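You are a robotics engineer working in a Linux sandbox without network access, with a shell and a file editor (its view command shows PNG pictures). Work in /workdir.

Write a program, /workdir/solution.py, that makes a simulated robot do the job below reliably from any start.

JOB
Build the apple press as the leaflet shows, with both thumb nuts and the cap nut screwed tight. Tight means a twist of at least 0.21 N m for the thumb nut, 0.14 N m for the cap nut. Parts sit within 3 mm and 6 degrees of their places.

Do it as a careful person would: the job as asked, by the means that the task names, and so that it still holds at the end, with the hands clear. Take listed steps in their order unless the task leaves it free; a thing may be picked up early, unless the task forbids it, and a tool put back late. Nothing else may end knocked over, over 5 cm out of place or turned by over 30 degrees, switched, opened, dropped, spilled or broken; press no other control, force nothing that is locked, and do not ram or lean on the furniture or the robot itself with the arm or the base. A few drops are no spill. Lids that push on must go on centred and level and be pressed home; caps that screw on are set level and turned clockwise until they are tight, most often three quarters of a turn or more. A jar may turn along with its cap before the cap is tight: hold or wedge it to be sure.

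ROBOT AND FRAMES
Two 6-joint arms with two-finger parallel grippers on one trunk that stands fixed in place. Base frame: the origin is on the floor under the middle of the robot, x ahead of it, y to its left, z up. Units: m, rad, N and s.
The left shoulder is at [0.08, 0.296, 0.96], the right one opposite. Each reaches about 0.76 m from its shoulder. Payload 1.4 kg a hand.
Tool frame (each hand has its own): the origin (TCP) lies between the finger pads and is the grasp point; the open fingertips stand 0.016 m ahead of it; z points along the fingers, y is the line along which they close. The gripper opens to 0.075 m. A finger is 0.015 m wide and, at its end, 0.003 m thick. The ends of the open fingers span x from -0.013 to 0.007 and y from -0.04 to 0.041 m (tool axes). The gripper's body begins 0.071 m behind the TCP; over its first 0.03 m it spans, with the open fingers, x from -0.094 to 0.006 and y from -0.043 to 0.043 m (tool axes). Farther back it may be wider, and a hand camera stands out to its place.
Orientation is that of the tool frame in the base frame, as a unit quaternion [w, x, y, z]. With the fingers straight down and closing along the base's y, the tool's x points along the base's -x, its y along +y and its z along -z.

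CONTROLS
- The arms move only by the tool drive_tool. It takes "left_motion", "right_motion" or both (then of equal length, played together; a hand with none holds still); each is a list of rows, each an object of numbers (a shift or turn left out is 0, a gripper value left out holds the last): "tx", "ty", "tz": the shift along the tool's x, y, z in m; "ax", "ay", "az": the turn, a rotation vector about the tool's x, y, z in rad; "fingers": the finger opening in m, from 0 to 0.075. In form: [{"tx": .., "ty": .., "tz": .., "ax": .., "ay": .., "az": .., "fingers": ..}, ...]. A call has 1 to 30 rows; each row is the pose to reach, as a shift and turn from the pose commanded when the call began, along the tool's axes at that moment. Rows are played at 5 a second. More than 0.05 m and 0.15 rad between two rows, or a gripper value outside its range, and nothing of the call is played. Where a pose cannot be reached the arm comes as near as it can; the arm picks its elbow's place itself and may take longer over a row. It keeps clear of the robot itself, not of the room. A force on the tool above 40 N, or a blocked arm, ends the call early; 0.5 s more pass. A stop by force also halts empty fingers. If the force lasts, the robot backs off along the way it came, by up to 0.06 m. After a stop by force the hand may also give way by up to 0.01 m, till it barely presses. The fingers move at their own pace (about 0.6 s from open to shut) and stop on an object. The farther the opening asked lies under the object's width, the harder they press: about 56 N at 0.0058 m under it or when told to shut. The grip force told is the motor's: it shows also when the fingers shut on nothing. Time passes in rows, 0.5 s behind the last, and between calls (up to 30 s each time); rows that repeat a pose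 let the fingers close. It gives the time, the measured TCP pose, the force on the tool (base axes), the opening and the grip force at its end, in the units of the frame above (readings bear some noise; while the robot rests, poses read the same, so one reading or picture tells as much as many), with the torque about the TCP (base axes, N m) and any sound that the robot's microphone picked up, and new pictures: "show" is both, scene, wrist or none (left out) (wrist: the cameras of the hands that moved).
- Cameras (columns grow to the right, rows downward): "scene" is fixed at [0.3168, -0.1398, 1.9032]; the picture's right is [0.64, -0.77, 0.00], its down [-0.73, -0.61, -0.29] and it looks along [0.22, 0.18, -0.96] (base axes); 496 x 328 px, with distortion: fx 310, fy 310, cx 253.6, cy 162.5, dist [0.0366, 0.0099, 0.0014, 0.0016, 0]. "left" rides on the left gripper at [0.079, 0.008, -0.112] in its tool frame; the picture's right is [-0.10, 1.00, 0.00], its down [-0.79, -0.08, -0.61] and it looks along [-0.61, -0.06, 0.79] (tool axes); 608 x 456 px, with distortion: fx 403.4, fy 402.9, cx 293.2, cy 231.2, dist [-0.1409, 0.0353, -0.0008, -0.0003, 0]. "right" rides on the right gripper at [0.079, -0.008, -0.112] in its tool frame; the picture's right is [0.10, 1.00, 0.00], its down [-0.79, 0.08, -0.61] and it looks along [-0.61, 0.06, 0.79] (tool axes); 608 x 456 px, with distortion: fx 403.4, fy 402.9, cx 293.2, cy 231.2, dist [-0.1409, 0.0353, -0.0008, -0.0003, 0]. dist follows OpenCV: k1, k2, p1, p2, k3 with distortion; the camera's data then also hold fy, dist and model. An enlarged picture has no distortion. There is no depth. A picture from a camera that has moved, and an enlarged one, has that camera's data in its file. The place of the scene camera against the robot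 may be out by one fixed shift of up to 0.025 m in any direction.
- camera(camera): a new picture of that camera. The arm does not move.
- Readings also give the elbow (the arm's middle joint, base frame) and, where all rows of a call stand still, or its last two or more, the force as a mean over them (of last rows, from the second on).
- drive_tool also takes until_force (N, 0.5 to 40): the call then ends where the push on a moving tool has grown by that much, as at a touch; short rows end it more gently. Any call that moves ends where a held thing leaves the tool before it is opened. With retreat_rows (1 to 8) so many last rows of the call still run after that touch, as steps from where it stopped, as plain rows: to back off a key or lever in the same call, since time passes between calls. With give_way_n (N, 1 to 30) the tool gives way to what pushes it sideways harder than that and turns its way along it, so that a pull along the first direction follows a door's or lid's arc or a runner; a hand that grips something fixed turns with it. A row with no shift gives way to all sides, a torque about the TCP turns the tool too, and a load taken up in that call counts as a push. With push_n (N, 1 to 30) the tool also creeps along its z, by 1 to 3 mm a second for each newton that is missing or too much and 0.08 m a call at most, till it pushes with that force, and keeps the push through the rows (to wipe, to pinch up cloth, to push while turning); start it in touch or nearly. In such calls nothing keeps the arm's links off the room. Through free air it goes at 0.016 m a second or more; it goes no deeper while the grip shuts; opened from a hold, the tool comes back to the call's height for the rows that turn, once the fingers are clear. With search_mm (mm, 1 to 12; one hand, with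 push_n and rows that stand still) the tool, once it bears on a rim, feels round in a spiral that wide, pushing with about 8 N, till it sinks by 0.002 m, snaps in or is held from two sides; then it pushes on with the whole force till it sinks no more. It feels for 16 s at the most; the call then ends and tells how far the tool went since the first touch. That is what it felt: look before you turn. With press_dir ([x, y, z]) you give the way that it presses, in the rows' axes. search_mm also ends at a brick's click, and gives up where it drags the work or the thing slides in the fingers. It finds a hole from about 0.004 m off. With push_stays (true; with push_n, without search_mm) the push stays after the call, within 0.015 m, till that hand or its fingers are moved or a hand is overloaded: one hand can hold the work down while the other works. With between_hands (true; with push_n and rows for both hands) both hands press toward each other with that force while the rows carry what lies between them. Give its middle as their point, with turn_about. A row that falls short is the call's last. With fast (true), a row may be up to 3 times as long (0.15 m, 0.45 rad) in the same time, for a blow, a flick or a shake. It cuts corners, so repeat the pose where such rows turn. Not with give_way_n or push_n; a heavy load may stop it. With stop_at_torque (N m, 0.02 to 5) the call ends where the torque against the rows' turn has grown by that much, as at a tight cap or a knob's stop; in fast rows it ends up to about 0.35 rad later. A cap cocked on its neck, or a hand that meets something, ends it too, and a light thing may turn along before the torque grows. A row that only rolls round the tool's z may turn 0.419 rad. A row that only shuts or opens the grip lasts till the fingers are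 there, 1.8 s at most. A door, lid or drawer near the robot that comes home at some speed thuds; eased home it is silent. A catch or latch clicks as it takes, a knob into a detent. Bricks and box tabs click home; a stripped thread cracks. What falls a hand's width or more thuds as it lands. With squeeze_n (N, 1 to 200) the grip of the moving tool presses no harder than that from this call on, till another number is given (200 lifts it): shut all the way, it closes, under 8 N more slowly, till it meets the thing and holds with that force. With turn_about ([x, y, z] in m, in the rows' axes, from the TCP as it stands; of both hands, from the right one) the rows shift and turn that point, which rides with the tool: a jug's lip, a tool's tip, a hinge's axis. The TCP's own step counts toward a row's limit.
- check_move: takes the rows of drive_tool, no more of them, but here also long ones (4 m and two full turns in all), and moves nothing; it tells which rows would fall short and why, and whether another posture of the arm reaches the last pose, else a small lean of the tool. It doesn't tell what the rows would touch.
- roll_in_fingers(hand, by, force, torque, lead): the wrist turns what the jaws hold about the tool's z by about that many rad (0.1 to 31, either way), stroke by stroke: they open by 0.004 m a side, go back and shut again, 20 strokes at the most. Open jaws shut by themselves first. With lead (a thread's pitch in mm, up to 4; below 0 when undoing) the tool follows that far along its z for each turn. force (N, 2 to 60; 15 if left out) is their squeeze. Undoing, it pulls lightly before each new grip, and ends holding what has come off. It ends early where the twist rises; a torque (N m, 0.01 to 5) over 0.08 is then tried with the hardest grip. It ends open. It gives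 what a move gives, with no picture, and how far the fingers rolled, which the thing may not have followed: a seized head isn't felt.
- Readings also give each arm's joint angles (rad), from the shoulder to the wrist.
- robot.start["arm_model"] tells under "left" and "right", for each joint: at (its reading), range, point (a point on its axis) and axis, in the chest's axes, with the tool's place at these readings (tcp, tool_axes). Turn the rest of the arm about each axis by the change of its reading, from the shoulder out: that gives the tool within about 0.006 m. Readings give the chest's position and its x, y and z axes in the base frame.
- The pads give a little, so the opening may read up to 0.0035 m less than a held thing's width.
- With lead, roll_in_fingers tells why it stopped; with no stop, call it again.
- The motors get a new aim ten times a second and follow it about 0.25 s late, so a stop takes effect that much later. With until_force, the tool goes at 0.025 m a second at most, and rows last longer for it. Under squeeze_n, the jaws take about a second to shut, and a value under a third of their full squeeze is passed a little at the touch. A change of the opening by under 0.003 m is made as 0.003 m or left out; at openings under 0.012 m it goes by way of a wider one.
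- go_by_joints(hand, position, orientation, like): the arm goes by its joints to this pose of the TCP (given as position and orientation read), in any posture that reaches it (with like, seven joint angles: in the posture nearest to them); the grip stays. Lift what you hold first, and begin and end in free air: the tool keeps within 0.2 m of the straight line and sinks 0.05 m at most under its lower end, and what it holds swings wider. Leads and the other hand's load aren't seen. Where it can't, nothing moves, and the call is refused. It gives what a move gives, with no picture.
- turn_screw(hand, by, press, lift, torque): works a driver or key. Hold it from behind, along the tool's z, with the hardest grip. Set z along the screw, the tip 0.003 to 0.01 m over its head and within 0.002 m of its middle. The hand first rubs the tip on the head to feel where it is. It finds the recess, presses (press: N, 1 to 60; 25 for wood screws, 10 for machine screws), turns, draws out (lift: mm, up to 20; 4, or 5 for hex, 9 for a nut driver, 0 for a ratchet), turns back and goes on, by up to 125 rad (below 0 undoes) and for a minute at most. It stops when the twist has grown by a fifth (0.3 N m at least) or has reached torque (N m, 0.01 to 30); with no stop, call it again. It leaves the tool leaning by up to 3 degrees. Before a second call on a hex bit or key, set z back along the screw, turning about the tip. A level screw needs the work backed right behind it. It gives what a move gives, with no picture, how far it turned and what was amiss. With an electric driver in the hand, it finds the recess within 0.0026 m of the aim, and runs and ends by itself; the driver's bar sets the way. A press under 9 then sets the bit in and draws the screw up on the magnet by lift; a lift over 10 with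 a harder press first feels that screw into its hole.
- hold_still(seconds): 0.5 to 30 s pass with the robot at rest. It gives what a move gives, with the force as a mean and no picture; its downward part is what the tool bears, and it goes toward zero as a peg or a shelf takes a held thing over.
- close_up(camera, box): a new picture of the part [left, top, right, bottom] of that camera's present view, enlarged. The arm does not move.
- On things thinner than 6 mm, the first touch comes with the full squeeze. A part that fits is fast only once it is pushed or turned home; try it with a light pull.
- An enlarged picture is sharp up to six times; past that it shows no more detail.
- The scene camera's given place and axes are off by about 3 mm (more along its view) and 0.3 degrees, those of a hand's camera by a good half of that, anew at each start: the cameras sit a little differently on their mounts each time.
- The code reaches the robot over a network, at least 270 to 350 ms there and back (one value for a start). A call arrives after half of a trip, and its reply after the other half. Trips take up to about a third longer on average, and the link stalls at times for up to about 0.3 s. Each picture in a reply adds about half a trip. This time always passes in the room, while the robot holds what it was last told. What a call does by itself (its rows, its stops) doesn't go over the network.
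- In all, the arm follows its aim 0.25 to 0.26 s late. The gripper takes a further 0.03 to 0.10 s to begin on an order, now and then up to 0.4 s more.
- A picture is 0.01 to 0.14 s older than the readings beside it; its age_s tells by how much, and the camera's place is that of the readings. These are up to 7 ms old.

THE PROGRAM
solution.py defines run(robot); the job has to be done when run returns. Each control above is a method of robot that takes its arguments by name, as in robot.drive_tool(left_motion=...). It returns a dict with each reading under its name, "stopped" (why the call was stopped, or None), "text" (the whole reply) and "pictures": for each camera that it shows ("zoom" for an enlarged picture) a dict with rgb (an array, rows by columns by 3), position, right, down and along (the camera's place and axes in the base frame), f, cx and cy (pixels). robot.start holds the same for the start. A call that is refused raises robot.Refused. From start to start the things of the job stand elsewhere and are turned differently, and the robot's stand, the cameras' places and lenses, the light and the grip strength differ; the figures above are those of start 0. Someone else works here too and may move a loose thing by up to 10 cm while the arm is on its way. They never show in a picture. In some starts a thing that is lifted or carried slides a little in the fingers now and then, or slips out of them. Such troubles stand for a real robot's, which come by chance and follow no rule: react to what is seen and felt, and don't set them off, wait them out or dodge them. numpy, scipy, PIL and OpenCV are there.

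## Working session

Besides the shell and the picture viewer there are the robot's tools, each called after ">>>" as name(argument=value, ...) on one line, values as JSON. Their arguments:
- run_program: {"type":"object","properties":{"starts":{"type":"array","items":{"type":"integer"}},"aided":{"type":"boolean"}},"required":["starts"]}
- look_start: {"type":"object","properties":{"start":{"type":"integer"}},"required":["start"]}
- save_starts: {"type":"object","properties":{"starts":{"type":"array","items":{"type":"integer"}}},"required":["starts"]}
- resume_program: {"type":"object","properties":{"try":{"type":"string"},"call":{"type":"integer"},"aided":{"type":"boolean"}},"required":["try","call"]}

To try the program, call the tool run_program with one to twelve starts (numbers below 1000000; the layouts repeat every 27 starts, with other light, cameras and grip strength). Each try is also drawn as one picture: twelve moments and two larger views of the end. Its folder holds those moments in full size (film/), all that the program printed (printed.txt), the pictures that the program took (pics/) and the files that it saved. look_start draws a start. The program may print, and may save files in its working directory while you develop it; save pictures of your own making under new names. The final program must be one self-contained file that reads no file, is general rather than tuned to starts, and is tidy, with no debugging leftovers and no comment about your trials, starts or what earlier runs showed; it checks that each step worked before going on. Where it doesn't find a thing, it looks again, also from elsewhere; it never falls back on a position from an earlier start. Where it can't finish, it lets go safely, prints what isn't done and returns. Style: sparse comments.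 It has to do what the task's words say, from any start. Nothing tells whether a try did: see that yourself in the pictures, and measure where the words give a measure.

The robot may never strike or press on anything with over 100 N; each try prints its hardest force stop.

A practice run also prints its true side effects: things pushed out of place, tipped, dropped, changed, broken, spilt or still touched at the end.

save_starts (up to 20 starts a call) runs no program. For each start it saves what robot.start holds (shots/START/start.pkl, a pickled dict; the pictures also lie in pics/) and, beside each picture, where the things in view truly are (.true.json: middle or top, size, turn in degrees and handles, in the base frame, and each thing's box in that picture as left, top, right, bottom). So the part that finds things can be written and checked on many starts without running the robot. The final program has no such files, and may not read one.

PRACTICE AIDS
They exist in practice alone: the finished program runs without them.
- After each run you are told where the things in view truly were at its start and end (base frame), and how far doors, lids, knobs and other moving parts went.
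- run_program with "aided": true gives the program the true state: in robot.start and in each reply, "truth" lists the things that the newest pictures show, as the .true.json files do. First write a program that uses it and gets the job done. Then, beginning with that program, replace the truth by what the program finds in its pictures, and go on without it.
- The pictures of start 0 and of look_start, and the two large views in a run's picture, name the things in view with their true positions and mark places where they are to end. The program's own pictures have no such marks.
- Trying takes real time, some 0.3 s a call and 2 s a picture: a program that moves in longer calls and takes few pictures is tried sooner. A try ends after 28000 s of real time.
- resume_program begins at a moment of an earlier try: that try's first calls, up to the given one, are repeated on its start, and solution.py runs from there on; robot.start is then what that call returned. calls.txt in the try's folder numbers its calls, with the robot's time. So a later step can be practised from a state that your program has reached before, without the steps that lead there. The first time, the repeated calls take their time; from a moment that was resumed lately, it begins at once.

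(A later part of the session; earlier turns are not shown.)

```bash
cd /workdir && sed -n 1,620p solution.py
```

```text
"""Builds the apple press.

Every part is measured by fitting an edge model to the pictures. One Kalman filter
holds the poses of the parts together with the calibration of the arms and cameras.
"""
from contextlib import suppress
from copy import copy
from itertools import product

import cv2
import numpy as np
from scipy.linalg import block_diag
from scipy.spatial import ConvexHull
from scipy.spatial.distance import cdist

MM = 0.001
DEG = np.pi / 180
TABLE = 0.74
UP = np.array([0.0, 0.0, 1.0])
DOWN = np.diag([-1.0, 1.0, -1.0])


class Setback(Exception):
    """A step did not work out and may be tried again."""


class Impasse(Setback):
    """Trying again will not help."""


class Lost(Setback):
    """A part has to be sought again."""

    def __init__(self, body):
        super().__init__(f'the {body.name} is not where it was')
        self.body = body


# ---------------------------------------------------------------- geometry

def turn(v):
    return cv2.Rodrigues(np.array(v, float))[0]


def unturn(R):
    return cv2.Rodrigues(np.ascontiguousarray(R))[0].ravel()


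def pose(R=np.eye(3), p=(0, 0, 0)):
    T = np.eye(4)
    T[:3, :3], T[:3, 3] = R, p
    return T


def flat(x=0.0, y=0.0, z=0.0, yaw=0.0):
    return pose(turn([0, 0, yaw]), (x, y, z))


def leaning(p, heading, pitch):
    """A tool pose whose fingers lean from straight down toward the heading."""
    return pose(turn([0, 0, heading]) @ turn([0, -pitch, 0]) @ DOWN, p)


def moved(T, by):
    return pose(T[:3, :3], T[:3, 3] + by)


def inv(T):
    return pose(T[:3, :3].T, -T[:3, :3].T @ T[:3, 3])


def exp(x):
    return pose(turn(x[3:]), x[:3])


def log(T):
    return np.r_[T[:3, 3], unturn(T[:3, :3])]


def between(A, B, t):
    R = turn(t * unturn(B[:3, :3] @ A[:3, :3].T)) @ A[:3, :3]
    return pose(R, A[:3, 3] + t * (B[:3, 3] - A[:3, 3]))


def adjoint(T):
    R, A = T[:3, :3], np.zeros((6, 6))
    A[:3, :3] = A[3:, 3:] = R
    A[:3, 3:] = np.cross(T[:3, 3], R.T).T
    return A


def apply(T, P):
    return P @ T[:3, :3].T + T[:3, 3]


def norm(v):
    return np.linalg.norm(v, axis=-1)


def yaw_of(T):
    return np.arctan2(T[1, 0], T[0, 0])


def tilt_of(T):
    return np.arccos(np.clip(T[2, 2], -1, 1))


def wrap(a, period=2 * np.pi):
    return (a + period / 2) % period - period / 2


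def from_quaternion(q):
    w, v = q[0], np.array(q[1:], float)
    return turn(2 * np.arctan2(norm(v), w) * v / max(norm(v), 1e-12))


def to_quaternion(R):
    v = unturn(R)
    return [float(c) for c in np.r_[np.cos(norm(v) / 2), v * np.sinc(norm(v) / (2 * np.pi)) / 2]]


def spread(xy, z, tilt, yaw):
    """Covariance of a pose from its deviations in mm and degrees."""
    return np.diag(np.r_[np.broadcast_to(xy, 2) * MM, z * MM, np.broadcast_to(tilt, 2) * DEG, yaw * DEG] ** 2)


# ---------------------------------------------------------------- shapes

def ngon(r, n=12, x=0.0, y=0.0, phase=0.0):
    a = phase + np.arange(n) * 2 * np.pi / n
    return np.c_[x + r * np.cos(a), y + r * np.sin(a)]


def octagon(half):
    return ngon(half / np.cos(np.pi / 8), 8, phase=np.pi / 8)


def rect(hx, hy, x=0.0, y=0.0):
    return np.array([[x + hx, y + hy], [x - hx, y + hy], [x - hx, y - hy], [x + hx, y - hy]], float)


def level(outline, z):
    return np.c_[outline, np.full(len(outline), z)]


def turned(outline, a):
    return outline @ turn([0, 0, a])[:2, :2].T


class Shape:
    """The edges and convex solids of a thing, given in mm and kept in m."""

    def __init__(self):
        self.lines, self.circles, self.cones, self.tori, self.hulls = [], [], [], [], []

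    def edge(self, a, b):
        self.lines.append(np.array([a, b], float) * MM)

    def loop(self, outline, z):
        P = level(outline, z)
        for a, b in zip(P, np.roll(P, -1, 0)):
            self.edge(a, b)

    def circle(self, r, z, x=0.0, y=0.0):
        self.circles.append(np.array([x, y, z, r]) * MM)

    def solid(self, *corners):
        self.hulls.append(np.vstack(corners) * MM)

    def prism(self, outline, z0, z1, top=None, ends=(0, 1), ribs=True):
        top = outline if top is None else top
        self.solid(level(outline, z0), level(top, z1))
        for end in ends:
            self.loop((outline, top)[end], (z0, z1)[end])
        if ribs:
            for a, b in zip(level(outline, z0), level(top, z1)):
                self.edge(a, b)

    def cylinder(self, r, z0, z1, x=0.0, y=0.0, ends=(0, 1), solid=True):
        self.cones.append(np.array([x, y, z0, z1, r]) * MM)
        if solid:
            self.solid(level(ngon(r, 16, x, y), z0), level(ngon(r, 16, x, y), z1))
        for end in ends:
            self.circle(r, (z0, z1)[end], x, y)

    def tube(self, outer, inner, z0, z1, skip=()):
        for k in range(len(outer)):
            if k not in skip:
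                piece = np.array([outer[k - 1], outer[k], inner[k], inner[k - 1]])
                self.solid(level(piece, z0), level(piece, z1))

    def done(self):
        self.lines = np.array(self.lines).reshape(-1, 2, 3)
        self.circles = np.array(self.circles).reshape(-1, 4)
        hulls = [ConvexHull(H) for H in self.hulls]
        faces = [np.unique(np.round(H.equations, 7), axis=0) for H in hulls]
        self.faces = np.array([np.resize(F, (max(map(len, faces)), 4)) for F in faces])
        self.low = np.array([H.min(0) for H in self.hulls])
        self.high = np.array([H.max(0) for H in self.hulls])
        self.corners = np.vstack(self.hulls)
        self.centre = (self.low.min(0) + self.high.max(0)) / 2
        self.radius = norm(self.corners - self.centre).max()
        self.sides = ConvexHull(self.corners - self.centre).equations
        self._triangles = np.vstack([H.points[H.simplices] for H in hulls])
        self._skins = {}
        return self

    def skin(self, step):
        """Points spread over the surface."""
        if step not in self._skins:
            points = []
            for a, b, c in self._triangles:
                n = int(max(norm(b - a), norm(c - a), norm(c - b)) / (0.7 * step)) + 1
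                i, j = np.triu_indices(n + 1)
                points.append(a + np.outer(i, b - a) / n + np.outer(j - i, c - a) / n)
            P = np.vstack([self.corners] + points)
            keep = np.unique(np.round(P / step).astype(int) @ [1, 1 << 10, 1 << 20], return_index=True)[1]
            self._skins[step] = np.vstack([np.unique(self.corners, axis=0), P[keep[keep >= len(self.corners)]]])
        return self._skins[step]

    def doubt(self, T, S):
        """A covariance about the middle, turned from the room's axes to those of the pose."""
        A = adjoint(pose(T[:3, :3].T, self.centre))
        return A @ S @ A.T

    def lying(self, R, spot=(0, 0)):
        """The pose in which it touches the table, with its middle over a spot."""
        return pose(R, np.r_[spot - (R @ self.centre)[:2], TABLE - (self.corners @ R[2]).min()])

    def toppled(self, R):
        """The attitude that it takes on the side below its middle."""
        down = R @ self.sides[np.argmax(self.sides[:, :3] @ R[2] / self.sides[:, 3]), :3]
        axis = np.cross(UP, down)
        return turn(axis / (norm(axis) + 1e-12) * np.arctan2(norm(axis), -down[2])) @ R

    def outline(self, eye, step):
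        """Points and directions along every edge and silhouette, and the edge that each is on."""
        lines = [self.lines]
        for x, y, z0, z1, r in self.cones:
            d = np.hypot(eye[0] - x, eye[1] - y)
            if d > r:
                for side in (-1, 1):
                    a = np.arctan2(eye[1] - y, eye[0] - x) + side * np.arccos(r / d)
                    lines.append([[[x + r * np.cos(a), y + r * np.sin(a), z] for z in (z0, z1)]])
        lines = np.vstack(lines)
        along = lines[:, 1] - lines[:, 0]
        i, t = self._divide(norm(along), step)
        P, D, E = [lines[i, 0] + t[:, None] * along[i]], [along[i] / norm(along[i])[:, None]], [i]
        i, t = self._divide(2 * np.pi * self.circles[:, 3], step)
        out = np.c_[np.cos(2 * np.pi * t), np.sin(2 * np.pi * t), 0 * t]
        P.append(self.circles[i, :3] + self.circles[i, 3:] * out)
        D.append(np.cross(UP, out))
        E.append(len(lines) + i)
        for R, r, z in self.tori:
            out = level(ngon(1, int(2 * np.pi * R / step) + 1), 0)
            core = R * out + z * UP
            across, height = ((eye - core) * out).sum(1), eye[2] - z
            for side in (-1, 1):
                b = np.arctan2(height, across) + side * np.arccos(np.minimum(r / np.hypot(height, across), 1))
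                P.append(core + r * (np.cos(b)[:, None] * out + np.sin(b)[:, None] * UP))
                D.append(np.cross(UP, out))
                E.append(np.full(len(out), len(lines) + len(self.circles) + len(E)))
        return np.vstack(P), np.vstack(D), np.concatenate(E)

    @staticmethod
    def _divide(lengths, step):
        n = (lengths / step + 0.7).astype(int)
        i = np.repeat(np.arange(len(n)), n)
        return i, (np.arange(len(i)) - (np.cumsum(n) - n)[i] + 0.5) / n[i]

    def hides(self, P, eye, grow=-0.3 * MM):
        """Which of the points lie behind this shape, seen from the eye."""
        V = eye - P
        C = (self.low + self.high) / 2 - eye
        nearest = np.clip(-(V @ C.T) / (V * V).sum(1)[:, None], 0, 1)
        gap = (C * C).sum(1) + 2 * nearest * (V @ C.T) + nearest ** 2 * (V * V).sum(1)[:, None]
        i, k = np.nonzero(gap < (norm(self.high - self.low) / 2 + abs(grow)) ** 2)
        F = self.faces[k]
        a = np.einsum('nfc,nc->nf', F[..., :3], P[i]) + F[..., 3] - grow
        b = np.einsum('nfc,nc->nf', F[..., :3], V[i])
        b[np.abs(b) < 1e-9] = 1e-9
        enter = np.where(b < 0, -a / b, 0).max(1, initial=0)
        leave = np.where(b > 0, -a / b, 1).min(1, initial=1)
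        hidden = np.zeros(len(P), bool)
        hidden[i[enter < leave]] = True
        return hidden

    def distance(self, P, radii, cap):
        """The least distance of the spheres from this shape, up to the cap."""
        near = norm(np.maximum(np.maximum(self.low.min(0) - P, P - self.high.max(0)), 0)) < cap + radii
        P, radii = P[near], radii[near]
        box = norm(np.maximum(np.maximum(self.low - P[:, None], P[:, None] - self.high), 0))
        i, k = np.nonzero(box < cap + radii[:, None])
        F = self.faces[k]
        d = (np.einsum('nfc,nc->nf', F[..., :3], P[i]) + F[..., 3]).max(1, initial=-1)
        return (np.where(d > 0, np.maximum(d, box[i, k]), d) - radii[i]).min(initial=cap)


def stand_shape(floor=39.8, rim=53.5, under=33.1, R=83.7, boss=45.4, boss_z=57.3, top=42.9, top_z=61.2, post=98.5,
                post_r=7.95, shoulder=185, stud=4.8, tip=212, spout=111.5, ear_x=113.2, ear_z=47.6):
    s = Shape()
    s.cylinder(R, under, rim, solid=False)
    s.solid(level(ngon(R, 16), under), level(ngon(R, 16), floor))
    s.tube(ngon(R, 24), ngon(R - 2.7, 24), floor, rim, skip=(18, 19))
    s.prism(octagon(boss), floor, boss_z)
    s.prism(octagon(boss), boss_z, top_z, octagon(top), ends=(1,), ribs=False)
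    for r, n in ((0, 1), (10.5, 6), (21, 12), (31.5, 18)):
        for x, y in ngon(r, n):
            s.circle(1.85, top_z, x, y)
    for side in (-1, 1):
        s.cylinder(post_r, ear_z, shoulder, side * post, ends=(1,))
        s.cylinder(stud, shoulder, tip - 1.5, side * post, ends=())
        s.circle(stud - 1.2, tip, side * post)
        s.prism(rect((ear_x - R) / 2, 15.5, side * (ear_x + R) / 2), 33.6, ear_z)
    s.prism(rect(13, (spout - R) / 2, 0, -(spout + R) / 2), under, 47, ends=(0,))
    for k in range(4):
        leg = np.array([[80, -8.4, 31], [116, -8.4, 4], [116, 8.4, 4], [80, 8.4, 31]])
        leg = apply(flat(yaw=(k + 0.5) * np.pi / 2), leg)
        for i in range(3):
            s.edge(leg[i], leg[i + 1])
        s.solid(leg, leg - [0, 0, 4])
    return s.done()


def ring_shape(out=67.55, inn=46.75, h=19.8, wall=2.7, pw=18.2):
    s = Shape()
    s.tube(octagon(out), octagon(inn), 0, h)
    for half in (out, inn):
        s.loop(octagon(half), 0)
        s.loop(octagon(half), h)
    for k in range(8):
        s.loop(turned(rect((out - inn) / 2 - wall, pw, (out + inn) / 2), k * np.pi / 4), h)
    return s.done()


def stave_shape(t=6.9, w=17.45, sh=94.5, tt=3.5, ch=106.3, ct=1.3, cw=15.3, h=110, z0=0.0, c=1.0):
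    s = Shape()
    s.prism(rect(t, w), z0 + c, sh, ends=(1,))
    s.loop(rect(t - c, w - c), z0)
    s.prism(rect(tt, w), sh, ch, ends=(1,))
    s.prism(rect(tt, w), ch, h, rect(ct, cw), ends=(1,), ribs=False)
    return s.done()


def hoop_shape(out=64.15, inn=61.35, h=25.7):
    s = Shape()
    s.tube(octagon(out), octagon(inn), 0, h)
    for half in (out, inn):
        s.loop(octagon(half), 0)
        s.loop(octagon(half), h)
    return s.done()


def plate_shape(R=47.45, z0=2, z1=14.1, stem=13, collar=13.6, z2=59.3, z3=68, face=12.6, top=68.9):
    s = Shape()
    s.cylinder(R, z0, z1)
    s.solid(level(ngon(R - z0), 0), level(ngon(R - z0), z1 + 0.9))
    s.cylinder(stem, z1 + 0.9, z2, ends=())
    s.cylinder(collar, z2, z3, ends=(0,))
    s.circle(face, top)
    return s.done()


def beam_shape(L=115.1, w=15, h=16.9, hole=98.5, hr=5.8, hub=20.1, hub0=-0.7, hub1=19.3, sr=7.9, s0=-36, s1=49.5,
               sq=5, sq1=61, st=4, top=71.2):
    s = Shape()
    s.prism(rect(L, w), 0, h)
    for side in (-1, 1):
        s.circle(hr, h, side * hole)
    s.cylinder(hub, hub0, hub1)
    s.cylinder(sr, s0, s1, ends=())
    s.prism(rect(sq, sq), s1, sq1, ends=(1,))
    s.cylinder(st, sq1, top - 1, ends=())
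    s.circle(st - 1.2, top)
    return s.done()


def wheel_shape(R=48.9, r=5.85, z=6.8, hub=16, face=14.5, h=14, sq=5.55):
    s = Shape()
    s.tori.append((R * MM, r * MM, z * MM))
    s.tube(ngon(R + 0.75 * r, 16), ngon(R - 0.65 * r, 16), z - 0.65 * r, z + 0.65 * r)
    s.cylinder(hub, 1, h - 1.4)
    s.circle(face, h)
    s.loop(rect(sq, sq), h)
    for k in range(4):
        base, top = (turned(rect((R - r - hub) / 2 - 1, w, (R - r + hub) / 2), k * np.pi / 2) for w in (3.5, 2.7))
        for spoke, height in ((base, 4.1), (top, 9.95)):
            s.edge(*level(spoke[:2], height))
            s.edge(*level(spoke[2:], height))
        s.solid(level(base, 4.1), level(base, 8.3), level(top, 9.95))
    return s.done()


def nut_shape(neck=10.8, R=14.75, z0=5.5, z1=16, top=14.1, h=17, hole=5.3):
    s = Shape()
    s.cylinder(neck, 0, z0, ends=(0,))
    s.cylinder(R, z0, z1, ends=(0,))
    s.circle(top, h)
    s.circle(hole, 0)
    s.circle(hole, h)
    return s.done()


def cap_shape(neck=10, R=13.45, z0=6.1, z1=16.2, r2=12.5, z2=17.2, r3=10, z3=20.2):
    s = Shape()
    s.cylinder(neck, 0, z0, ends=(0,))
    s.cylinder(R, z0, z1)
    s.circle(r2, z2)
    s.circle(r3, z3)
    s.solid(level(ngon(11), z1), level(ngon(r3 - 0.5), z3 - 0.3), level(ngon(4), 22.5))
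    return s.done()


def rack_shape(L=99.5, w=63, h=10, ox=13.3, oy=23.6, ix=8.8, iy=19.3, top=26.3):
    s = Shape()
    s.prism(rect(L, w), 0, h)
    for x, y in SLOTS / MM:
        s.prism(rect(ox, oy, x, y), h, top, ends=(1,), ribs=False)
        s.loop(rect(ix, iy, x, y), top)
    return s.done()


def rest_shape(L=79.5, w=27, h=12, x=66.2, cx=7.8, cy=23.3, top=57.5):
    s = Shape()
    s.prism(rect(L, w), 0, h)
    for side in (-1, 1):
        s.prism(rect(cx, cy, side * x), h, top)
    return s.done()


def hand_shape(opening):
    s = Shape()
    for side in (-1, 1):
        def finger(*P):
            return (np.array(P, float) + [0, opening / 2, 0]) * [1, side, 1]
        tip, heel, tip_back = (7.4, -0.8, 11.4), (-4.4, -0.8, 11.4), (7.4, 2.1, 11.4)
        knee, root, root_back = (8.2, 6.3, -15.4), (8.6, 1.6, -48), (8.6, 19.6, -48)
        for a, b in ((tip, root), (tip_back, knee), (knee, root_back), (heel, (-39.9, 1, -27)), (tip, heel)):
            s.edge(*finger(a, b))
        waist = (knee, (8.2, 1, -15.4), (-29, 0, -15.4), (-29, 4.3, -15.4))
        s.solid(finger(tip, heel, tip_back, (-4.4, 2.1, 11.4), (1.5, 0, 15.5), (-2, 0, 15.5), *waist))
        s.solid(finger(root, root_back, (-60, 1, -48), (-60, 19.6, -48), *waist))
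        s.solid(finger(*level(rect(51.5, 10.5, -42.5, 10.5), -48), *level(rect(51.5, 13, -42.5, 13), -66)))
    s.solid(level(rect(51, 45, -43), -58), level(rect(51, 45, -43), -85))
    return s.done()


SLOTS = np.array([[x, y] for y in (-35, 35) for x in (-75, -25, 25, 75)]) * MM


# ---------------------------------------------------------------- pictures

def camera_pose(picture):
    u, _, v = np.linalg.svd(np.c_[picture['right'], picture['down'], picture['along']])
    return pose(u @ v, picture['position'])


def edge_maps(image):
    """Edge strength for each of eight directions, less the clutter around it."""
    gx, gy = cv2.Sobel(image, -1, 1, 0, scale=1 / 8), cv2.Sobel(image, -1, 0, 1, scale=1 / 8)
    add = np.ones((1, 3), np.float32)
    xx, xy, yy = (cv2.transform(g, add) for g in (gx * gx, gx * gy, gy * gy))
    total = xx + yy + 1e-6
    strength, c2, s2 = total / (total + 25), (xx - yy) / total, 2 * xy / total
    maps = []
    for a in np.arange(8) * np.pi / 4:
        share = (1 + float(np.cos(a)) * c2 + float(np.sin(a)) * s2) / 2
        share *= share
        e = cv2.GaussianBlur(strength * share * share, (0, 0), 0.8)
        maps.append(e - 0.7 * cv2.blur(e, (11, 11)))
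    return np.array(maps)


def direction_bins(normals):
    return np.round(np.arctan2(normals[:, 1], normals[:, 0]) / (np.pi / 8)).astype(int) % 8


def thinned(density):
    return np.diff(np.floor(np.cumsum(density)), prepend=0) > 0


class Lens:
    def __init__(self, picture):
        self.size = np.array(picture['rgb'].shape[1::-1])
        self.f = np.array([picture['f'], picture.get('fy', picture['f'])])
        self.c = np.array([picture['cx'], picture['cy']]) - 0.5
        self.dist = np.array(picture.get('dist', np.zeros(5)), float)

    def pixels(self, C):
        z = np.maximum(C[..., 2], 1e-3)
        x, y = C[..., 0] / z, C[..., 1] / z
        k1, k2, p1, p2, k3 = self.dist
        r2 = np.minimum(x * x + y * y, 1.5)
        g = 1 + r2 * (k1 + r2 * (k2 + r2 * k3))
        return np.stack([x * g + 2 * p1 * x * y + p2 * (r2 + 2 * x * x),
                         y * g + p1 * (r2 + 2 * y * y) + 2 * p2 * x * y], -1) * self.f + self.c

    def inside(self, uv, border=3):
        return ((uv > border) & (uv < self.size - 1 - border)).all(-1)


class View(Lens):
    """A picture, and what stood between its camera and the work when it was taken."""

    def __init__(self, picture, camera):
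        super().__init__(picture)
        self.camera, self.rgb = camera, picture['rgb']
        self.image = cv2.GaussianBlur(np.sqrt(self.rgb.astype(np.float32) + 4) * 16, (0, 0), 0.7)
        self._maps = {}

    def maps(self, shrink):
        if shrink not in self._maps:
            image = self.image
            if shrink > 1:
                image = cv2.resize(cv2.GaussianBlur(image, (0, 0), 0.4 * shrink), None, fx=1 / shrink, fy=1 / shrink)
            self._maps[shrink] = edge_maps(image)
        return self._maps[shrink]

    def from_above(self, x, y, z, mask):
        """Edge maps of a level grid of points, where the mask allows."""
        C = apply(inv(self.camera.T), np.dstack([x, y, np.full_like(x, z)]))
        u, v = self.pixels(C).astype(np.float32).transpose(2, 0, 1)
        maps = edge_maps(cv2.remap(self.image, u, v, cv2.INTER_LINEAR, borderMode=cv2.BORDER_REPLICATE))
        return maps * cv2.remap(mask, u, v, cv2.INTER_NEAREST)

    def peaks(self, uv, normals, reach):
        """Places and strengths of the edges that cross each normal."""
        steps = np.arange(-reach - 2, reach + 3)
        profile = 0
        for side in (-1.5, 0, 1.5):
            at = (uv + side * normals[:, ::-1] * [-1, 1])[:, None] + normals[:, None] * steps[:, None]
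            at = at.astype(np.float32)
            profile += cv2.remap(self.image, at[..., 0], at[..., 1], cv2.INTER_LINEAR,
                                 borderMode=cv2.BORDER_REPLICATE) / 3
        slope = norm(profile[:, 2:] - profile[:, :-2]) / 2
        a, b, c = slope[:, :-2], slope[:, 1:-1], slope[:, 2:]
        top = (b > a) & (b >= c) & (b > 1.2)
        place = steps[2:-2] + np.where(top, 0.5 * (a - c) / np.minimum(a - 2 * b + c, -1e-6), 0)
        return place, np.where(top, b * b / (b * b + 16), 0)


class Match:
    """Fits a shape to a view, from a pose T in the camera's frame with covariance S."""

    def __init__(self, view, shape, T, S, screens):
        self.view, self.shape, self.screens = view, shape, screens
        self.prior, self.T, self.S = T, T, S
        A = adjoint(pose(p=shape.centre))
        self.loose = 1.5 * S + A @ spread(0.6, 0.6, 0.3, 0.3) @ A.T
        self.quality, self.count, self.share, self.surprise = 0.0, 0, 0.0, 0.0
        self.information = self.pull = self.found = None

    def sample(self, spacing):
        eye = inv(self.T)[:3, 3]
        self.scale = self.view.f[0] / norm(eye - self.shape.centre)
        P, D, E = self.shape.outline(eye, spacing / self.scale)
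        even = thinned(norm(np.cross(D, eye - P)) / norm(eye - P))
        P, D, E = P[even], D[even], E[even]
        C = apply(self.T, P)
        inside = self.view.inside(self.view.pixels(C)) & (C[:, 2] > 0.02)
        keep = np.flatnonzero(inside)[::inside.sum() // 900 + 1]
        facing = keep[~self.shape.hides(P[keep], eye)]
        keep = facing[~self.screens(C[facing])]
        self.P, self.D, self.count = P[keep], D[keep], len(keep)
        self.edges = E[keep, None] == np.unique(E[keep])
        self.share = inside.mean() * len(keep) / max(len(facing), 1)
        return self.count >= 12

    def linearise(self):
        """Pixels, their normals, and how the pixels move with the pose."""
        C, R = apply(self.T, self.P), self.T[:3, :3]
        uv = self.view.pixels(C)
        G = np.stack([self.view.pixels(C + 1e-5 * axis) - uv for axis in R.T], -1) / 1e-5
        along = np.einsum('nuc,nc->nu', G, self.D)
        normals = along[:, ::-1] * [1, -1] / (norm(along)[:, None] + 1e-9)
        return uv, normals, np.concatenate([G, np.cross(self.P[:, None], G)], -1)

    def search(self):
        """Beam search through the likely poses, from coarse edge maps to fine ones."""
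        rng = np.random.default_rng(0)
        root = np.linalg.cholesky(self.loose)
        J = self.linearise()[2].reshape(-1, 6) @ root
        _, blur, axes = np.linalg.svd(J / np.sqrt(self.count), full_matrices=False)
        if blur[0] < 1.5:
            return True
        root = root @ axes.T
        shrink = int(2 ** np.clip(np.floor(np.log2(blur[0] / 3)), 0, 3))
        beam = best = np.zeros(6)
        width = np.full(6, 1.4)
        for shrink in [s for s in (8, 4, 2, 1) for _ in range(2) if s <= shrink]:
            pick = slice(None, None, self.count // 200 + 1)
            uv, normals, J = (a[pick] for a in self.linearise())
            beam = np.atleast_2d(beam)
            trials = beam[np.arange(2500) % len(beam)] + width * (blur > 0.4) * rng.standard_normal((2500, 6))
            trials[:len(beam)] = beam
            maps = self.view.maps(shrink)
            shifts = ((trials - best) @ root.T).astype(np.float32)
            x, y = (np.clip((uv[:, k] + 0.5 + shifts @ J[:, k].T.astype(np.float32)) / shrink, 0,
                            maps.shape[2 - k] - 1).astype(int) for k in (0, 1))
            score = maps[direction_bins(normals), y, x].mean(1) - 0.002 * (trials ** 2).sum(1)
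            beam = trials[np.argsort(-score)[:25]]
            best, width = beam[0], np.minimum(0.9 * shrink / np.maximum(blur, 1e-6), 0.7)
            self.T = self.prior @ exp(root @ best)
        return self.sample(5)

    def run(self):
        if not self.sample(5) or not self.search():
            return self
        # Three more unknowns take up how much the thing is wider, deeper or taller than its model.
        priors = block_diag(np.linalg.inv(self.loose), np.eye(3) / (0.2 * MM) ** 2)
        for width in (2.0, 1.4, 1.0, 0.8):
            uv, normals, J = self.linearise()
            J = np.einsum('nu,nuc->nc', normals, J)
            J = np.c_[J, J[:, :3] * np.tanh((self.P - self.shape.centre) / (3 * MM))]
            place, strength = self.view.peaks(uv, normals, int(3 * width + 1))
            strength *= self.view.inside(uv)[:, None]
            noise = (0.3 ** 2 + (0.12 * MM * self.scale) ** 2) * max(self.count / 25, 1)
            offset, step = np.r_[log(inv(self.prior) @ self.T), 0, 0, 0], np.zeros(9)
            for _ in range(6):
                w = strength * np.exp(-0.5 * ((place - (J @ step)[:, None]) / width) ** 2)
```

```bash
cd /workdir && sed -n 621,1200p solution.py
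```

```text
                total = w.sum(1)
                target, weight = (w * place).sum(1) / (total + 1e-9), total / (total + 0.15)
                W = J.T * weight / noise
                step = np.linalg.solve(W @ J + priors, W @ target - priors @ offset)
            self.T = self.T @ exp(step[:6])
        self.quality, self.found = weight.mean(), (uv, direction_bins(normals), weight)
        self.weigh(np.c_[J[:, :6], target - J[:, :6] @ step[:6], J[:, 6:], self.edges], weight / noise)
        return self

    def weigh(self, A, weight):
        """What the fit tells of the pose, given that sizes and whole edges may be a little off."""
        H = (A.T * weight) @ A
        slack = np.r_[[0.2 * MM] * 3, np.full(len(H) - 10, 0.2 * MM * self.scale)]
        H = H[:7, :7] - H[:7, 7:] @ np.linalg.solve(H[7:, 7:] + np.diag(slack ** -2), H[7:, :7])
        self.information, self.pull = H[:6, :6], H[:6, 6]
        offset = log(inv(self.prior) @ self.T)
        tug = self.tug(offset, self.S)
        rest = self.S @ tug - offset
        self.surprise = np.sqrt(tug @ self.S @ tug + rest @ self.information @ rest + 1e-9)

    def tug(self, offset, S):
        return np.linalg.solve(np.eye(6) + self.information @ S, self.information @ offset + self.pull)

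    def evidence(self):
        """Quality and weight of a fit in any attitude: edges that coincide count once, parallel ones little."""
        uv, bins, weight = self.found
        share = 1 / ((cdist(uv, uv) < 2.5) & (bins[:, None] == bins)).sum(1)
        share /= np.sqrt(np.bincount(bins, share)[bins])
        return share @ weight / share.sum(), share @ (weight - 0.5)

    @property
    def good(self):
        return self.quality > (0.55 if self.surprise < 6 else 0.64) + 4 / max(self.count, 1)


# ---------------------------------------------------------------- the estimate

class Frame:
    """A pose on its parent (or in the room) whose error is part of the filter."""

    def __init__(self, world, parent, T, S):
        self.world, self.parent, self.rel, self.nominal = world, parent, T, T
        self.states = world.add(self, S)

    @property
    def T(self):
        return self.parent.T @ self.rel if self.parent else self.rel

    def jacobian(self):
        J = np.zeros((6, len(self.world.P)))
        if self.parent:
            J = adjoint(inv(self.rel)) @ self.parent.jacobian()
        J[:, self.states] += np.eye(6)
        return J

    def correct(self, dx):
        self.rel = self.rel @ exp(dx)

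    def loosen(self, S):
        self.world.P[self.states, self.states] += S

    def put(self, parent, T, S):
        """Forgets the pose and starts from a new one."""
        self.parent, self.rel, self.nominal = parent, T, T
        self.world.P[self.states] = self.world.P[:, self.states] = 0
        self.loosen(S)

    def attach(self, parent):
        """Keeps the pose, but from now on rides on another parent."""
        rel = inv(parent.T) @ self.T if parent else self.T
        J, P = self.jacobian(), self.world.P
        if parent:
            J -= adjoint(inv(rel)) @ parent.jacobian()
        P[self.states] = J @ P
        P[:, self.states] = P @ J.T
        self.parent, self.rel = parent, rel

    def relative(self, base):
        """The pose in another frame, and its Jacobian."""
        T = inv(base.T) @ self.T
        return T, self.jacobian() - adjoint(inv(T)) @ base.jacobian()


class Body(Frame):
    def __init__(self, world, name, shape, parent, T, S):
        super().__init__(world, parent, T, S)
        self.name, self.shape = name, shape
        self.seat, self.haunts, self.tried, self.upset = None, [], [], False


class World:
    def __init__(self):
        self.P, self.frames = np.zeros((0, 0)), []
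        self.bodies, self.arms = [], []

    def add(self, frame, S):
        n = len(self.P)
        self.P = np.pad(self.P, (0, len(S)))
        self.P[n:, n:] = S
        self.frames.append(frame)
        return slice(n, len(self.P))

    def correct(self, dx):
        for frame in self.frames:
            frame.correct(dx[frame.states])

    def take_readings(self, reply):
        for arm in self.arms:
            arm.take_readings(reply)

    def screens(self, camera, body, at=None):
        """A test for points, in the camera's frame, that something other than the body hides."""
        eye = inv(camera.T if at is None else at)
        hands = [arm.hand for arm in self.arms if at is None or arm.camera is not camera]
        solids = [(b.shape, inv(eye @ b.T)) for b in self.bodies + hands if b is not body]
        balls = [arm.balls() for arm in self.arms if arm.camera is not camera]
        centres, radii = apply(eye, np.vstack([b[0] for b in balls])), np.concatenate([b[1] for b in balls])

        def blocked(C, centres, radii):
            t = np.clip(C @ centres.T / (C * C).sum(1)[:, None], 0, 1)
            return norm(t[..., None] * C[:, None] - centres) < radii

        def test(C):
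            hidden = blocked(C, centres, radii).any(1)
            for shape, T in solids:
                near = blocked(C, apply(inv(T), shape.centre)[None], shape.radius)[:, 0]
                i = np.flatnonzero(near & ~hidden)
                if len(i):
                    hidden[i] = shape.hides(apply(T, C[i]), T[:3, 3], 0.2 * MM)
            return hidden
        return test

    def match(self, view, body):
        T, A = body.relative(view.camera)
        return Match(view, body.shape, T, A @ self.P @ A.T, self.screens(view.camera, body)).run()

    def accept(self, match, body):
        """Iterated Kalman update with the pose that the match has found."""
        camera, dx = match.view.camera, np.zeros(len(self.P))
        for _ in range(3 if norm(log(inv(match.prior) @ match.T)[3:]) > 0.5 * DEG else 1):
            T, A = body.relative(camera)
            PA = self.P @ A.T
            new = PA @ match.tug(log(inv(T) @ match.T) + A @ dx, A @ PA)
            self.correct(new - dx)
            dx = new
        self.P -= PA @ np.linalg.solve(np.eye(6) + match.information @ A @ PA, match.information) @ PA.T
        self.P = (self.P + self.P.T) / 2

    def observe(self, view, body):
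        match = self.match(view, body)
        if match.good:
            if match.surprise > 4.5:
                body.loosen(spread(0.5, 0.3, 0.4, 0.5) if body.parent else spread(0.3, 0.02, 0.01, 0.1))
            self.accept(match, body)
        return match


# ---------------------------------------------------------------- the arms

JOINTS = [0, 1, 3, 4, 5, 6]
STIFFNESS = np.array([80, 80, 80, 10, 10, 10.0])
FRICTION = np.array([5.5, 5, 7, 7, 9.5, 10]) * 1e-3
BACKLASH = np.array([3.8, 1.4, 0.4, 0.3, 1.2, 1.2]) * 1e-3
WANDER = np.array([2.4, 1.6, 2.0, 2.0, 1.6, 1.6]) * 1e-3
SPRING = np.array([0, 0.5, 3.5, 2.5, 0.5, 0.5]) * 1e-3
SCATTER = np.array([3, 6, 5, 4.5, 2.5, 2.5]) * 1e-3
SHOULDER = np.eye(6)[1]
PITCHING = np.array([0, 1, 1, 1, 0, 0])
STRAIGHT_ELBOW = 0.24
ELBOW_ROOM = 0.095
PARKS = [(0.27, 0.36, 1.0), (0.22, 0.46, 1.03)]
OPEN = 75 * MM
ROW_KEYS = 'tx', 'ty', 'tz', 'ax', 'ay', 'az'
SHORT = 'fell short'
HANDS = {}


def hand(opening):
    key = int(round(opening / MM))
    if key not in HANDS:
        HANDS[key] = hand_shape(key)
    return HANDS[key]


class Linkage:
    """Closed-form kinematics; links in the arm's plane are complex numbers."""

    def __init__(self, model, chest):
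        q, self.range = np.array(model['at'])[JOINTS], np.array(model['range'])[JOINTS]
        if model['axis'][0][2] > 0:
            mirror, zero = np.array([-1, 1, 1, 1, -1, -1]), np.array([0, 0, 0, 0, np.pi, 0])
            q, self.range = zero + mirror * q, np.sort(zero + mirror * self.range.T, 0).T
        self.range[2, 0] = STRAIGHT_ELBOW + 0.2
        points = np.array(model['point'])[JOINTS] + chest
        self.foot, plane = points[0], turn([0, 0, -q[0]])
        points, axis = (points - self.foot) @ plane, np.array(model['axis'])[JOINTS[4]] @ plane
        points[4] += axis * ((points[5] - points[4]) @ axis)
        c = points[:, 0] + 1j * points[:, 2]
        self.shoulder, self.links = c[1], np.diff(c[1:5]) * np.exp(1j * np.cumsum(q[1:4]))
        self.start = pose(np.array(model['tool_axes']).T, np.array(model['tcp']) + chest)
        self.tool = (self.start[:3, 3] - self.foot - plane @ (points[4] * [1, 0, 1])) @ self.start[:3, :3]

    def forward(self, q):
        """The tool's pose from the foot, and each joint's point and axis."""
        plane, pitch = turn([0, 0, -q[0]]), np.cumsum(q[1:4])
        c = np.cumsum(np.r_[0, self.shoulder, self.links * np.exp(-1j * pitch), 0])
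        points = np.c_[c.real, np.zeros(6), c.imag] @ plane.T
        R = plane @ turn([0, pitch[2] - np.pi, 0]) @ turn([q[4] - np.pi / 2, 0, 0])
        axes = np.array([-UP, plane[:, 1], plane[:, 1], plane[:, 1], R[:, 0], R[:, 2]])
        R = R @ turn([0, 0, q[5]]) @ DOWN
        return pose(R, points[5] + R @ self.tool), points, axes

    def inverse(self, T):
        """Joint angles for a pose from the foot, and by how far it is out of reach."""
        wrist = T[:3, 3] - T[:3, :3] @ self.tool
        heading = np.arctan2(wrist[1], wrist[0])
        M = turn([0, 0, -heading]) @ T[:3, :3] @ DOWN
        pitch = np.pi + np.arctan2(M[0, 2], M[2, 2])
        upper, fore, neck = self.links
        span = np.hypot(wrist[0], wrist[1]) + 1j * wrist[2] - neck * np.exp(-1j * pitch) - self.shoulder
        bend = np.arccos(np.clip((abs(span) ** 2 - abs(upper) ** 2 - abs(fore) ** 2) / (2 * abs(upper * fore)), -1, 1))
        elbow = bend + np.angle(fore / upper)
        shoulder = np.angle((upper + fore * np.exp(-1j * elbow)) / span)
        q = [-heading, shoulder, elbow, pitch - shoulder - elbow, np.arccos(np.clip(M[1, 2], -1, 1)),
             np.arctan2(M[1, 0], M[1, 1])]
        return np.array(q), max(abs(span) - abs(upper) - abs(fore), 0)


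class Arm(Frame):
    """An arm's calibration, and moves that allow for its friction, play and softness."""

    def __init__(self, world, robot, side):
        start = robot.start
        self.world, self.robot, self.side, self.parent = world, robot, side, None
        self.sign = 1 if side == 'left' else -1
        self.linkage = Linkage(start['arm_model'][side], np.array(start['chest position']))
        self.offsets, self.wander = np.zeros(6), np.zeros(6)
        self.base, self.end = pose(p=self.linkage.foot), pose()
        sd = np.r_[[0.025, 0.035, 0.035, 0.045, 0.03, 0.03], WANDER, [4 * MM] * 3, [0.01] * 3, [3 * MM] * 3, [0.02] * 3]
        self.states = world.add(self, np.diag(sd ** 2))
        picture = start['pictures'][side]
        self.mount = inv(self.linkage.start) @ camera_pose(picture)
        self.camera = Frame(world, self, self.mount, spread(1.7, 1.7, 0.25, 0.25))
        self.camera.name, self.camera.lens = side, Lens(picture)
        self.hand = Body(world, side + ' hand', hand(OPEN), self, pose(), np.zeros((6, 6)))
        self.q, self.play, self.drive = None, np.zeros(6), np.zeros(6)
        self.friction, self.bias, self.run = np.ones(6), np.array([0, -0.1, -0.05, 0, 0, 0]), np.zeros(6)
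        self.doubt = np.tile(np.diag([0.2, 0.2]) ** 2, (6, 1, 1))
        self.extra = np.zeros((2, 6))
        self.held, self.adrift = None, False
        self.gripped = self.slide = self.origin = None
        self.take_readings(start)
        self.command = self.q.copy()
        world.arms.append(self)

    # -- where it is

    @property
    def angles(self):
        return self.q - BACKLASH * self.play

    @property
    def T(self):
        return self.place(self.angles)

    def place(self, q):
        return self.base @ self.linkage.forward(q + self.offsets + self.wander)[0] @ self.end

    def solve(self, T):
        """Joint angles for a true pose, and how much room they leave to the limits."""
        q, short = self.linkage.inverse(inv(self.base) @ T @ inv(self.end))
        q = q - self.offsets - self.wander
        room = min((q - self.linkage.range[:, 0]).min(), (self.linkage.range[:, 1] - q).min())
        return q, min(room, -10 * short) if short else room

    def bearing(self, point):
        return np.arctan2(*(point - self.linkage.foot)[1::-1])

    def jacobian(self):
        T, points, axes = self.linkage.forward(self.angles + self.offsets + self.wander)
        T = T @ self.end
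        joints = np.c_[np.cross(axes, T[:3, 3] - points) @ T[:3, :3], axes @ T[:3, :3]].T
        J = np.zeros((6, len(self.world.P)))
        J[:, self.states] = np.c_[joints, joints, adjoint(inv(T)), np.eye(6)]
        return J

    def correct(self, dx):
        self.offsets, self.wander = self.offsets + dx[:6], self.wander + dx[6:12]
        self.base, self.end = self.base @ exp(dx[12:18]), self.end @ exp(dx[18:])

    def forget(self, share):
        """Part of the small error that the calibration cannot explain is drawn anew."""
        i, keep, P = slice(self.states.start + 6, self.states.start + 12), np.sqrt(np.ones(6) - share), self.world.P
        self.wander = self.wander * keep
        P[i] *= keep[:, None]
        P[:, i] *= keep
        P[i, i] += np.diag(share * WANDER ** 2)

    def balls(self, q=None):
        """Spheres that cover the arm behind the gripper's body."""
        T, points, _ = self.linkage.forward((self.angles if q is None else q) + self.offsets)
        wrist = apply(T @ self.end, np.array([[-44, 0, -100], [-44, 0, -135], [82, 0, -118], [50, 0, -112]]) * MM)
        links = np.vstack([np.linspace(points[k], points[k + 1], 5)[1:] for k in (1, 2)])
        centres = np.vstack([wrist, links, points[4], points[4] + 0.04 * (T[:3, :3] @ [-1, 0, 0])])
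        return apply(self.base, centres), np.r_[32, 32, 18, 8, [42] * 8, 38, 34] * MM

    def take_readings(self, reply):
        T = pose(from_quaternion(reply[self.side + '_orientation']), reply[self.side + '_position'])
        q = self.linkage.inverse(moved(T, -self.linkage.foot))[0]
        if self.q is not None:
            self.play = np.clip(self.play + (q - self.q) / BACKLASH, -1, 1)
        self.q, self.width = q, reply[self.side + '_grip_width']
        self.hand.shape, self.shut = hand(self.width), reply[self.side + '_grasp_force'] > 5

    # -- moving

    def give(self, q, force, point, torque=(0, 0, 0)):
        """How far the joints must be led for the hand to exert a force at a point of the tool."""
        T, points, axes = self.linkage.forward(q + self.offsets)
        return (np.cross(axes, apply(T, point) - points) @ force + axes @ np.array(torque, float)) / STIFFNESS

    def drag(self, q, load):
        """The lead that overcomes each joint's friction, which grows with its load."""
        T, points, axes = self.linkage.forward(q + self.offsets)
        centres = [*(points[1:3] + points[2:4]) / 2, points[4], apply(T, np.array([-0.03, 0, -0.08]))]
        masses = np.array([[1.4, 1, 0.8, 0.8]] * 2 + [[0, 1, 0.8, 0.8], [0, 0, 0.8, 0.8]] + [[0, 0, 0, 0.8]] * 2)
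        weight = 9.81 * np.cross(axes, masses @ centres - masses.sum(1)[:, None] * points)[:, 2]
        return FRICTION + 0.145 * np.abs(weight / STIFFNESS + load)

    def load(self, q):
        """The lead that carries what the hand holds."""
        if not self.held:
            return np.zeros(6)
        return self.give(q, 9.81 * self.held.mass * UP, apply(self.held.rel, self.held.shape.centre))

    def commands(self, start, path, lead=None):
        """What to ask of the joints so that they keep to a path; lead is added to press on something."""
        rows = []
        for k, (q, step) in enumerate(zip(path, np.diff([start] + list(path), axis=0))):
            self.drive = np.clip(self.drive + step / 0.0015, -1, 1)
            self.run = np.where(self.run * self.drive < 0, 0, self.run) + step
            load = self.load(q) + (0 if lead is None else lead[k])
            drag = self.drag(q, load) * (self.friction * self.drive + self.bias)
            rows.append(q + load + BACKLASH * self.drive + drag)
        return rows

    def follow(self, path, fingers=None, lead=None, hold=2, **options):
        steps, rows = np.diff([self.angles] + list(path), axis=0), self.commands(self.angles, path, lead)
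        # A call that ends with the command far ahead of the hand is taken for a blocked one.
        slack, load = norm((self.place(rows[-1]) - self.place(path[-1]))[:3, 3]) > 0.065, self.load(path[-1])
        rest = path[-1] + load + self.drag(path[-1], load) * (self.bias + 0.5 * self.friction * PITCHING)
        reply = self.send(rows + rows[-1:] * hold + [rows[-1], rows[-1], rest] * int(slack), fingers, **options)
        if lead is None and not (reply['stopped'] or slack) and np.abs(path[-1] - self.angles).max() > 0.02:
            reply = self.send(rows[-1:] * 2)
        if lead is None and reply['stopped'] == SHORT:
            self.command = self.q + load + self.drag(self.q, load) * (self.friction * self.drive + self.bias)
        elif lead is None and reply['stopped']:
            raise Setback(f'the {self.side} arm met something')
        travel, sure = np.abs(steps).sum(), (self.run * self.drive > 0.012) & (np.abs(self.drive) == 1)
        self.forget(np.r_[0.1 if travel < 0.2 and sure[0] else 0.6, [1 - np.exp(-travel / 0.5) * 0.95] * 5])
        self.extra *= np.exp(-travel)
        if lead is None and not self.adrift:
            self.play = np.where(sure, self.drive, self.play)
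            miss = (path[-1] - self.angles) / self.drag(path[-1], load)
            self.learn(sure & (np.abs(steps.sum(0)) > 0.004), miss, travel)
        if slack:
            self.drive, self.run = np.zeros(6), np.zeros(6)
        return reply

    def nudge(self, step, lead=0.0):
        """Turns some joints a little; all end with their command in the middle of their friction."""
        way, goal, joints = np.sign(step), self.angles + step, np.arange(6)
        side, load = (way > 0).astype(int), self.load(goal)
        drag = self.drag(goal, load + lead)
        rest = np.where(way == 0, self.q, goal + BACKLASH * way) + load + drag * self.bias
        rest = np.where((way == 0) & (self.drive == 0), self.command, rest)
        led = rest + lead + way * (drag * self.friction + SPRING + self.extra[side, joints])
        first = np.where(way == 0, rest, (self.command + led) / 2)
        reply = self.send([first] + [led] * 3 + [rest] if way.any() else [rest])
        self.drive, self.run = np.zeros(6), np.zeros(6)
        self.forget(np.r_[0.3 * abs(way[0]), [0.03] * 5])
        short = (goal - self.angles) * way
        if not np.any(lead):
            more = np.clip(0.35 * short, -0.005, 0.003) + 0.001 * (short > 0.7 * np.abs(step))
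            self.extra[side, joints] = np.minimum(self.extra[side, joints] + more, 0.016)
        return reply

    def learn(self, sure, miss, travel):
        """Tracks each joint's friction and sag from how far it fell short."""
        for j in range(6):
            P, h = self.doubt[j], np.array([self.drive[j], 1.0])
            P += np.eye(2) * 0.015 ** 2 * (1 + 2 * travel)
            if sure[j] and abs(miss[j]) < 1.2:
                gain = P @ h / (h @ P @ h + 0.25 ** 2)
                self.friction[j] += gain[0] * miss[j]
                self.bias[j] += gain[1] * miss[j]
                P -= np.outer(gain, h @ P)

    def send(self, commands, fingers=None, **options):
        rows, openings, (low, high) = [], [], self.linkage.range.T
        for q, opening in zip(commands, np.broadcast_to(fingers, len(commands))):
            last, q = rows[-1] if rows else self.command, np.clip(q, low - 0.02, high)
            step = log(inv(self.linkage.forward(last)[0]) @ self.linkage.forward(q)[0])
            n = int(max(norm(step[:3]) / 0.047, norm(step[3:]) / 0.14) / (3 if options.get('fast') else 1)) + 1
            rows += list(np.linspace(last, q, n + 1)[1:])
            openings += [{} if opening is None else {'fingers': float(opening)}] * n
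        for i in range(0, len(rows), 30):
            origin = inv(self.linkage.forward(self.command)[0])
            motion = [dict(zip(ROW_KEYS, log(origin @ self.linkage.forward(q)[0]).tolist()), **opening)
                      for q, opening in zip(rows[i:i + 30], openings[i:])]
            reply = self.robot.drive_tool(**{self.side + '_motion': motion}, **options)
            self.command = rows[i:i + 30][-1]
            self.heed(reply)
            if not reply['stopped'] and self.side + ' hand out of reach' in reply['text']:
                reply['stopped'], self.adrift = SHORT, True
            if reply['stopped']:
                break
        if self.held and reply['stopped']:
            self.world.take_readings(self.robot.hold_still(seconds=0.8))
        if self.held and self.width < self.gripped / 2:
            body, self.held = self.held, None
            body.attach(None)
            body.upset = True
            raise Lost(body)
        return reply

    def heed(self, reply):
        self.world.take_readings(reply)
        for arm in self.world.arms if reply['stopped'] else ():
            arm.command, arm.drive, arm.adrift = arm.q.copy(), np.zeros(6), True

    def anchor(self, command=None):
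        """After a stop the commanded pose is known only roughly, so it is set anew."""
        if self.adrift:
            command = self.command if command is None else command
            T = moved(self.linkage.forward(command)[0], self.linkage.foot)
            with suppress(self.robot.Refused):
                reply = self.robot.go_by_joints(hand=self.side, position=T[:3, 3].tolist(),
                                                orientation=to_quaternion(T[:3, :3]))
                self.command, self.adrift = command, False
                self.heed(reply)

    def timed(self, waypoints, speed=1.0):
        """Rows along the waypoints, with rounded corners and a soft start and stop."""
        def cost(Q):
            T = [self.linkage.forward(q)[0] for q in Q]
            steps = np.array([log(inv(A) @ B) for A, B in zip(T, T[1:])])
            return np.max([norm(steps[:, :3]) / 0.04, norm(steps[:, 3:]) / 0.12,
                           np.abs(np.diff(Q, axis=0)).max(1) / 0.15], 0) + 1e-6

        def resample(Q, at):
            along = np.r_[0, np.cumsum(cost(Q))]
            return np.array([np.interp(at(along[-1]), along, column) for column in Q.T]).T

        def profile(length):
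            n = int(np.ceil(min(length / speed + 2.5, np.sqrt(10 * length / speed) + 9 * (length > 2.5 * speed))))
            k = np.arange(n) + 0.5
            v = np.minimum(np.minimum(k, n - k) / 2.5, 1)
            return length * np.cumsum(v) / v.sum()

        Q = resample(np.array(waypoints), lambda length: np.linspace(0, length, int(2 * length) + 6))
        for _ in range(3):
            Q[1:-1] = (Q[:-2] + 2 * Q[1:-1] + Q[2:]) / 4
        return resample(Q, profile)

    def line(self, goal, speed=0.4):
        n = int(norm(goal[:3, 3] - self.T[:3, 3]) / 0.01) + 2
        solved = [self.solve(between(self.T, goal, t)) for t in np.linspace(0, 1, n)]
        if min(room for _, room in solved[1:]) < -0.02:
            raise Setback('out of reach')
        return self.timed([q for q, _ in solved], speed)

    def glide(self, goal, speed=0.4, **options):
        return self.follow(self.line(goal, speed), **options)

    def rise(self, height, speed=0.4):
        """Goes straight up, as far as the reach allows."""
        self.anchor()
        while height > 0.005 and self.solve(moved(self.T, height * UP))[1] < -0.01:
            height -= 0.005
        return self.glide(moved(self.T, height * UP), speed)

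    def steer(self, goal):
        """A short move of the tool to a point, for which the two hand joints rest."""
        swing = self.bearing(goal) - self.bearing(self.T[:3, 3])
        q, room = self.solve(pose(turn(swing * UP) @ self.T[:3, :3], goal))
        if room < -0.02:
            raise Setback('out of reach')
        step = (q - self.angles) * [1, 1, 1, 1, 0, 0]
        if step[0] * self.drive[0] < 0 and abs(step[0]) < 0.0012:
            step[0] = 0
        self.drive[4:] = 0
        shares = np.linspace(0, 1, int(norm(goal - self.T[:3, 3]) / 0.004) + 3)[1:]
        return self.follow(self.angles + np.outer(shares, step))

    def push(self, path, forces, point, **options):
        return self.follow(path, lead=self.leads(path, forces, point), **options)

    def leads(self, path, forces, point):
        return [self.give(q, force, point) for q, force in zip(path, np.broadcast_to(forces, (len(path), 3)))]

    def relax(self):
        self.drive = np.ones(6)
        return self.nudge(np.zeros(6))

    def grip(self, opening):
        return self.send([self.command], opening)

    # -- keeping clear

    def cover(self, q, opening, held, step):
        """Points and spheres that stand for the arm and what it holds."""
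        T, shape = self.place(q), self.hand.shape if opening is None else hand(opening)
        centres, radii = self.balls(q)
        P = [apply(T, shape.skin(step))]
        if held is None and self.held:
            held = self.held.shape, self.held.rel
        if held:
            P.append(apply(T @ held[1], held[0].skin(9 * MM)))
        P = np.vstack(P)
        return np.vstack([P, centres]), np.r_[np.zeros(len(P)), radii]

    def clearance(self, q, opening=None, ignore=(), cap=0.03, held=None):
        """The least gap to the table and to the things on it."""
        P, sizes = self.cover(q, opening, held, (7 if cap > 0.01 else 4) * MM)
        gap = min(cap, (P[:, 2] - sizes).min() - self.world.floor)
        low, high = (P - sizes[:, None]).min(0), (P + sizes[:, None]).max(0)
        for body in self.world.bodies:
            if body is not self.held and body not in ignore:
                B = body.T
                middle = apply(B, body.shape.centre)
                if norm(np.clip(middle, low, high) - middle) < body.shape.radius + cap:
                    near = norm(P - middle) < body.shape.radius + cap + sizes
                    gap = min(gap, body.shape.distance(apply(inv(B), P[near]), sizes[near], cap))
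        return gap

    def apart(self, q, opening=None, theirs=None):
        """The least gap to the other arm."""
        A, a = self.cover(q, opening, None, 0.02)
        B, b = self.other.cover(self.other.angles if theirs is None else theirs, None, None, 0.02)
        return (cdist(A, B) - a[:, None] - b).min()

    @property
    def other(self):
        return self.world.arms[self.world.arms[0] is self]

    def raised(self, q, height, back=0.0):
        """The same hand higher up, drawn in as far as the reach demands."""
        T = self.place(q)
        inward = (self.linkage.foot - T[:3, 3]) * [1, 1, 0]
        back = np.clip(norm((apply(T, self.mount[:3, 3]) - self.linkage.foot)[:2]) - 0.13, 0, back)
        for pull in back + np.arange(0, 0.2, 0.02):
            new, room = self.solve(moved(T, height * UP + pull * inward / norm(inward)))
            if room > 0.02:
                return new
        return q - [0, 2 * height, 0, 0, 0, 0]

    def route(self, goal, opening=None, margin=0.018, detours=0):
        self.anchor()
        start = self.angles
        ends = [(self.place(q), max(self.clearance(q, opening), -0.004) - 0.003) for q in (start, goal)]
        z, chance = np.array([T[2, 3] for T, _ in ends]), np.random.default_rng(0)
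        shy = min([ELBOW_ROOM] + [self.apart(q, opening) - 0.005 for q in (start, goal)[:1 + bool(detours)]])

        def free(path):
            Q = np.vstack([start, path])
            Q = np.vstack([Q[1:-1], (Q[1:] + Q[:-1]) / 2])
            for q in chance.permutation(Q):
                p = self.place(q)[:3, 3]
                need = min([margin] + [gap + 0.12 * max(norm(p - T[:3, 3]) - 0.03, 0) for T, gap in ends])
                if self.clearance(q, opening, cap=margin + MM) < need or self.apart(q, opening) < shy:
                    return False
            return True

        plans = [[start, goal]]
        for back in (0, 0.06, 0.14):
            for extra in (0, 0.03, 0.06, 0.1, 0.15, 0.2):
                heights = z.max() + extra - z
                plans.append([start, self.raised(start, heights[0], back), self.raised(goal, heights[1], back), goal])
                if back:
```

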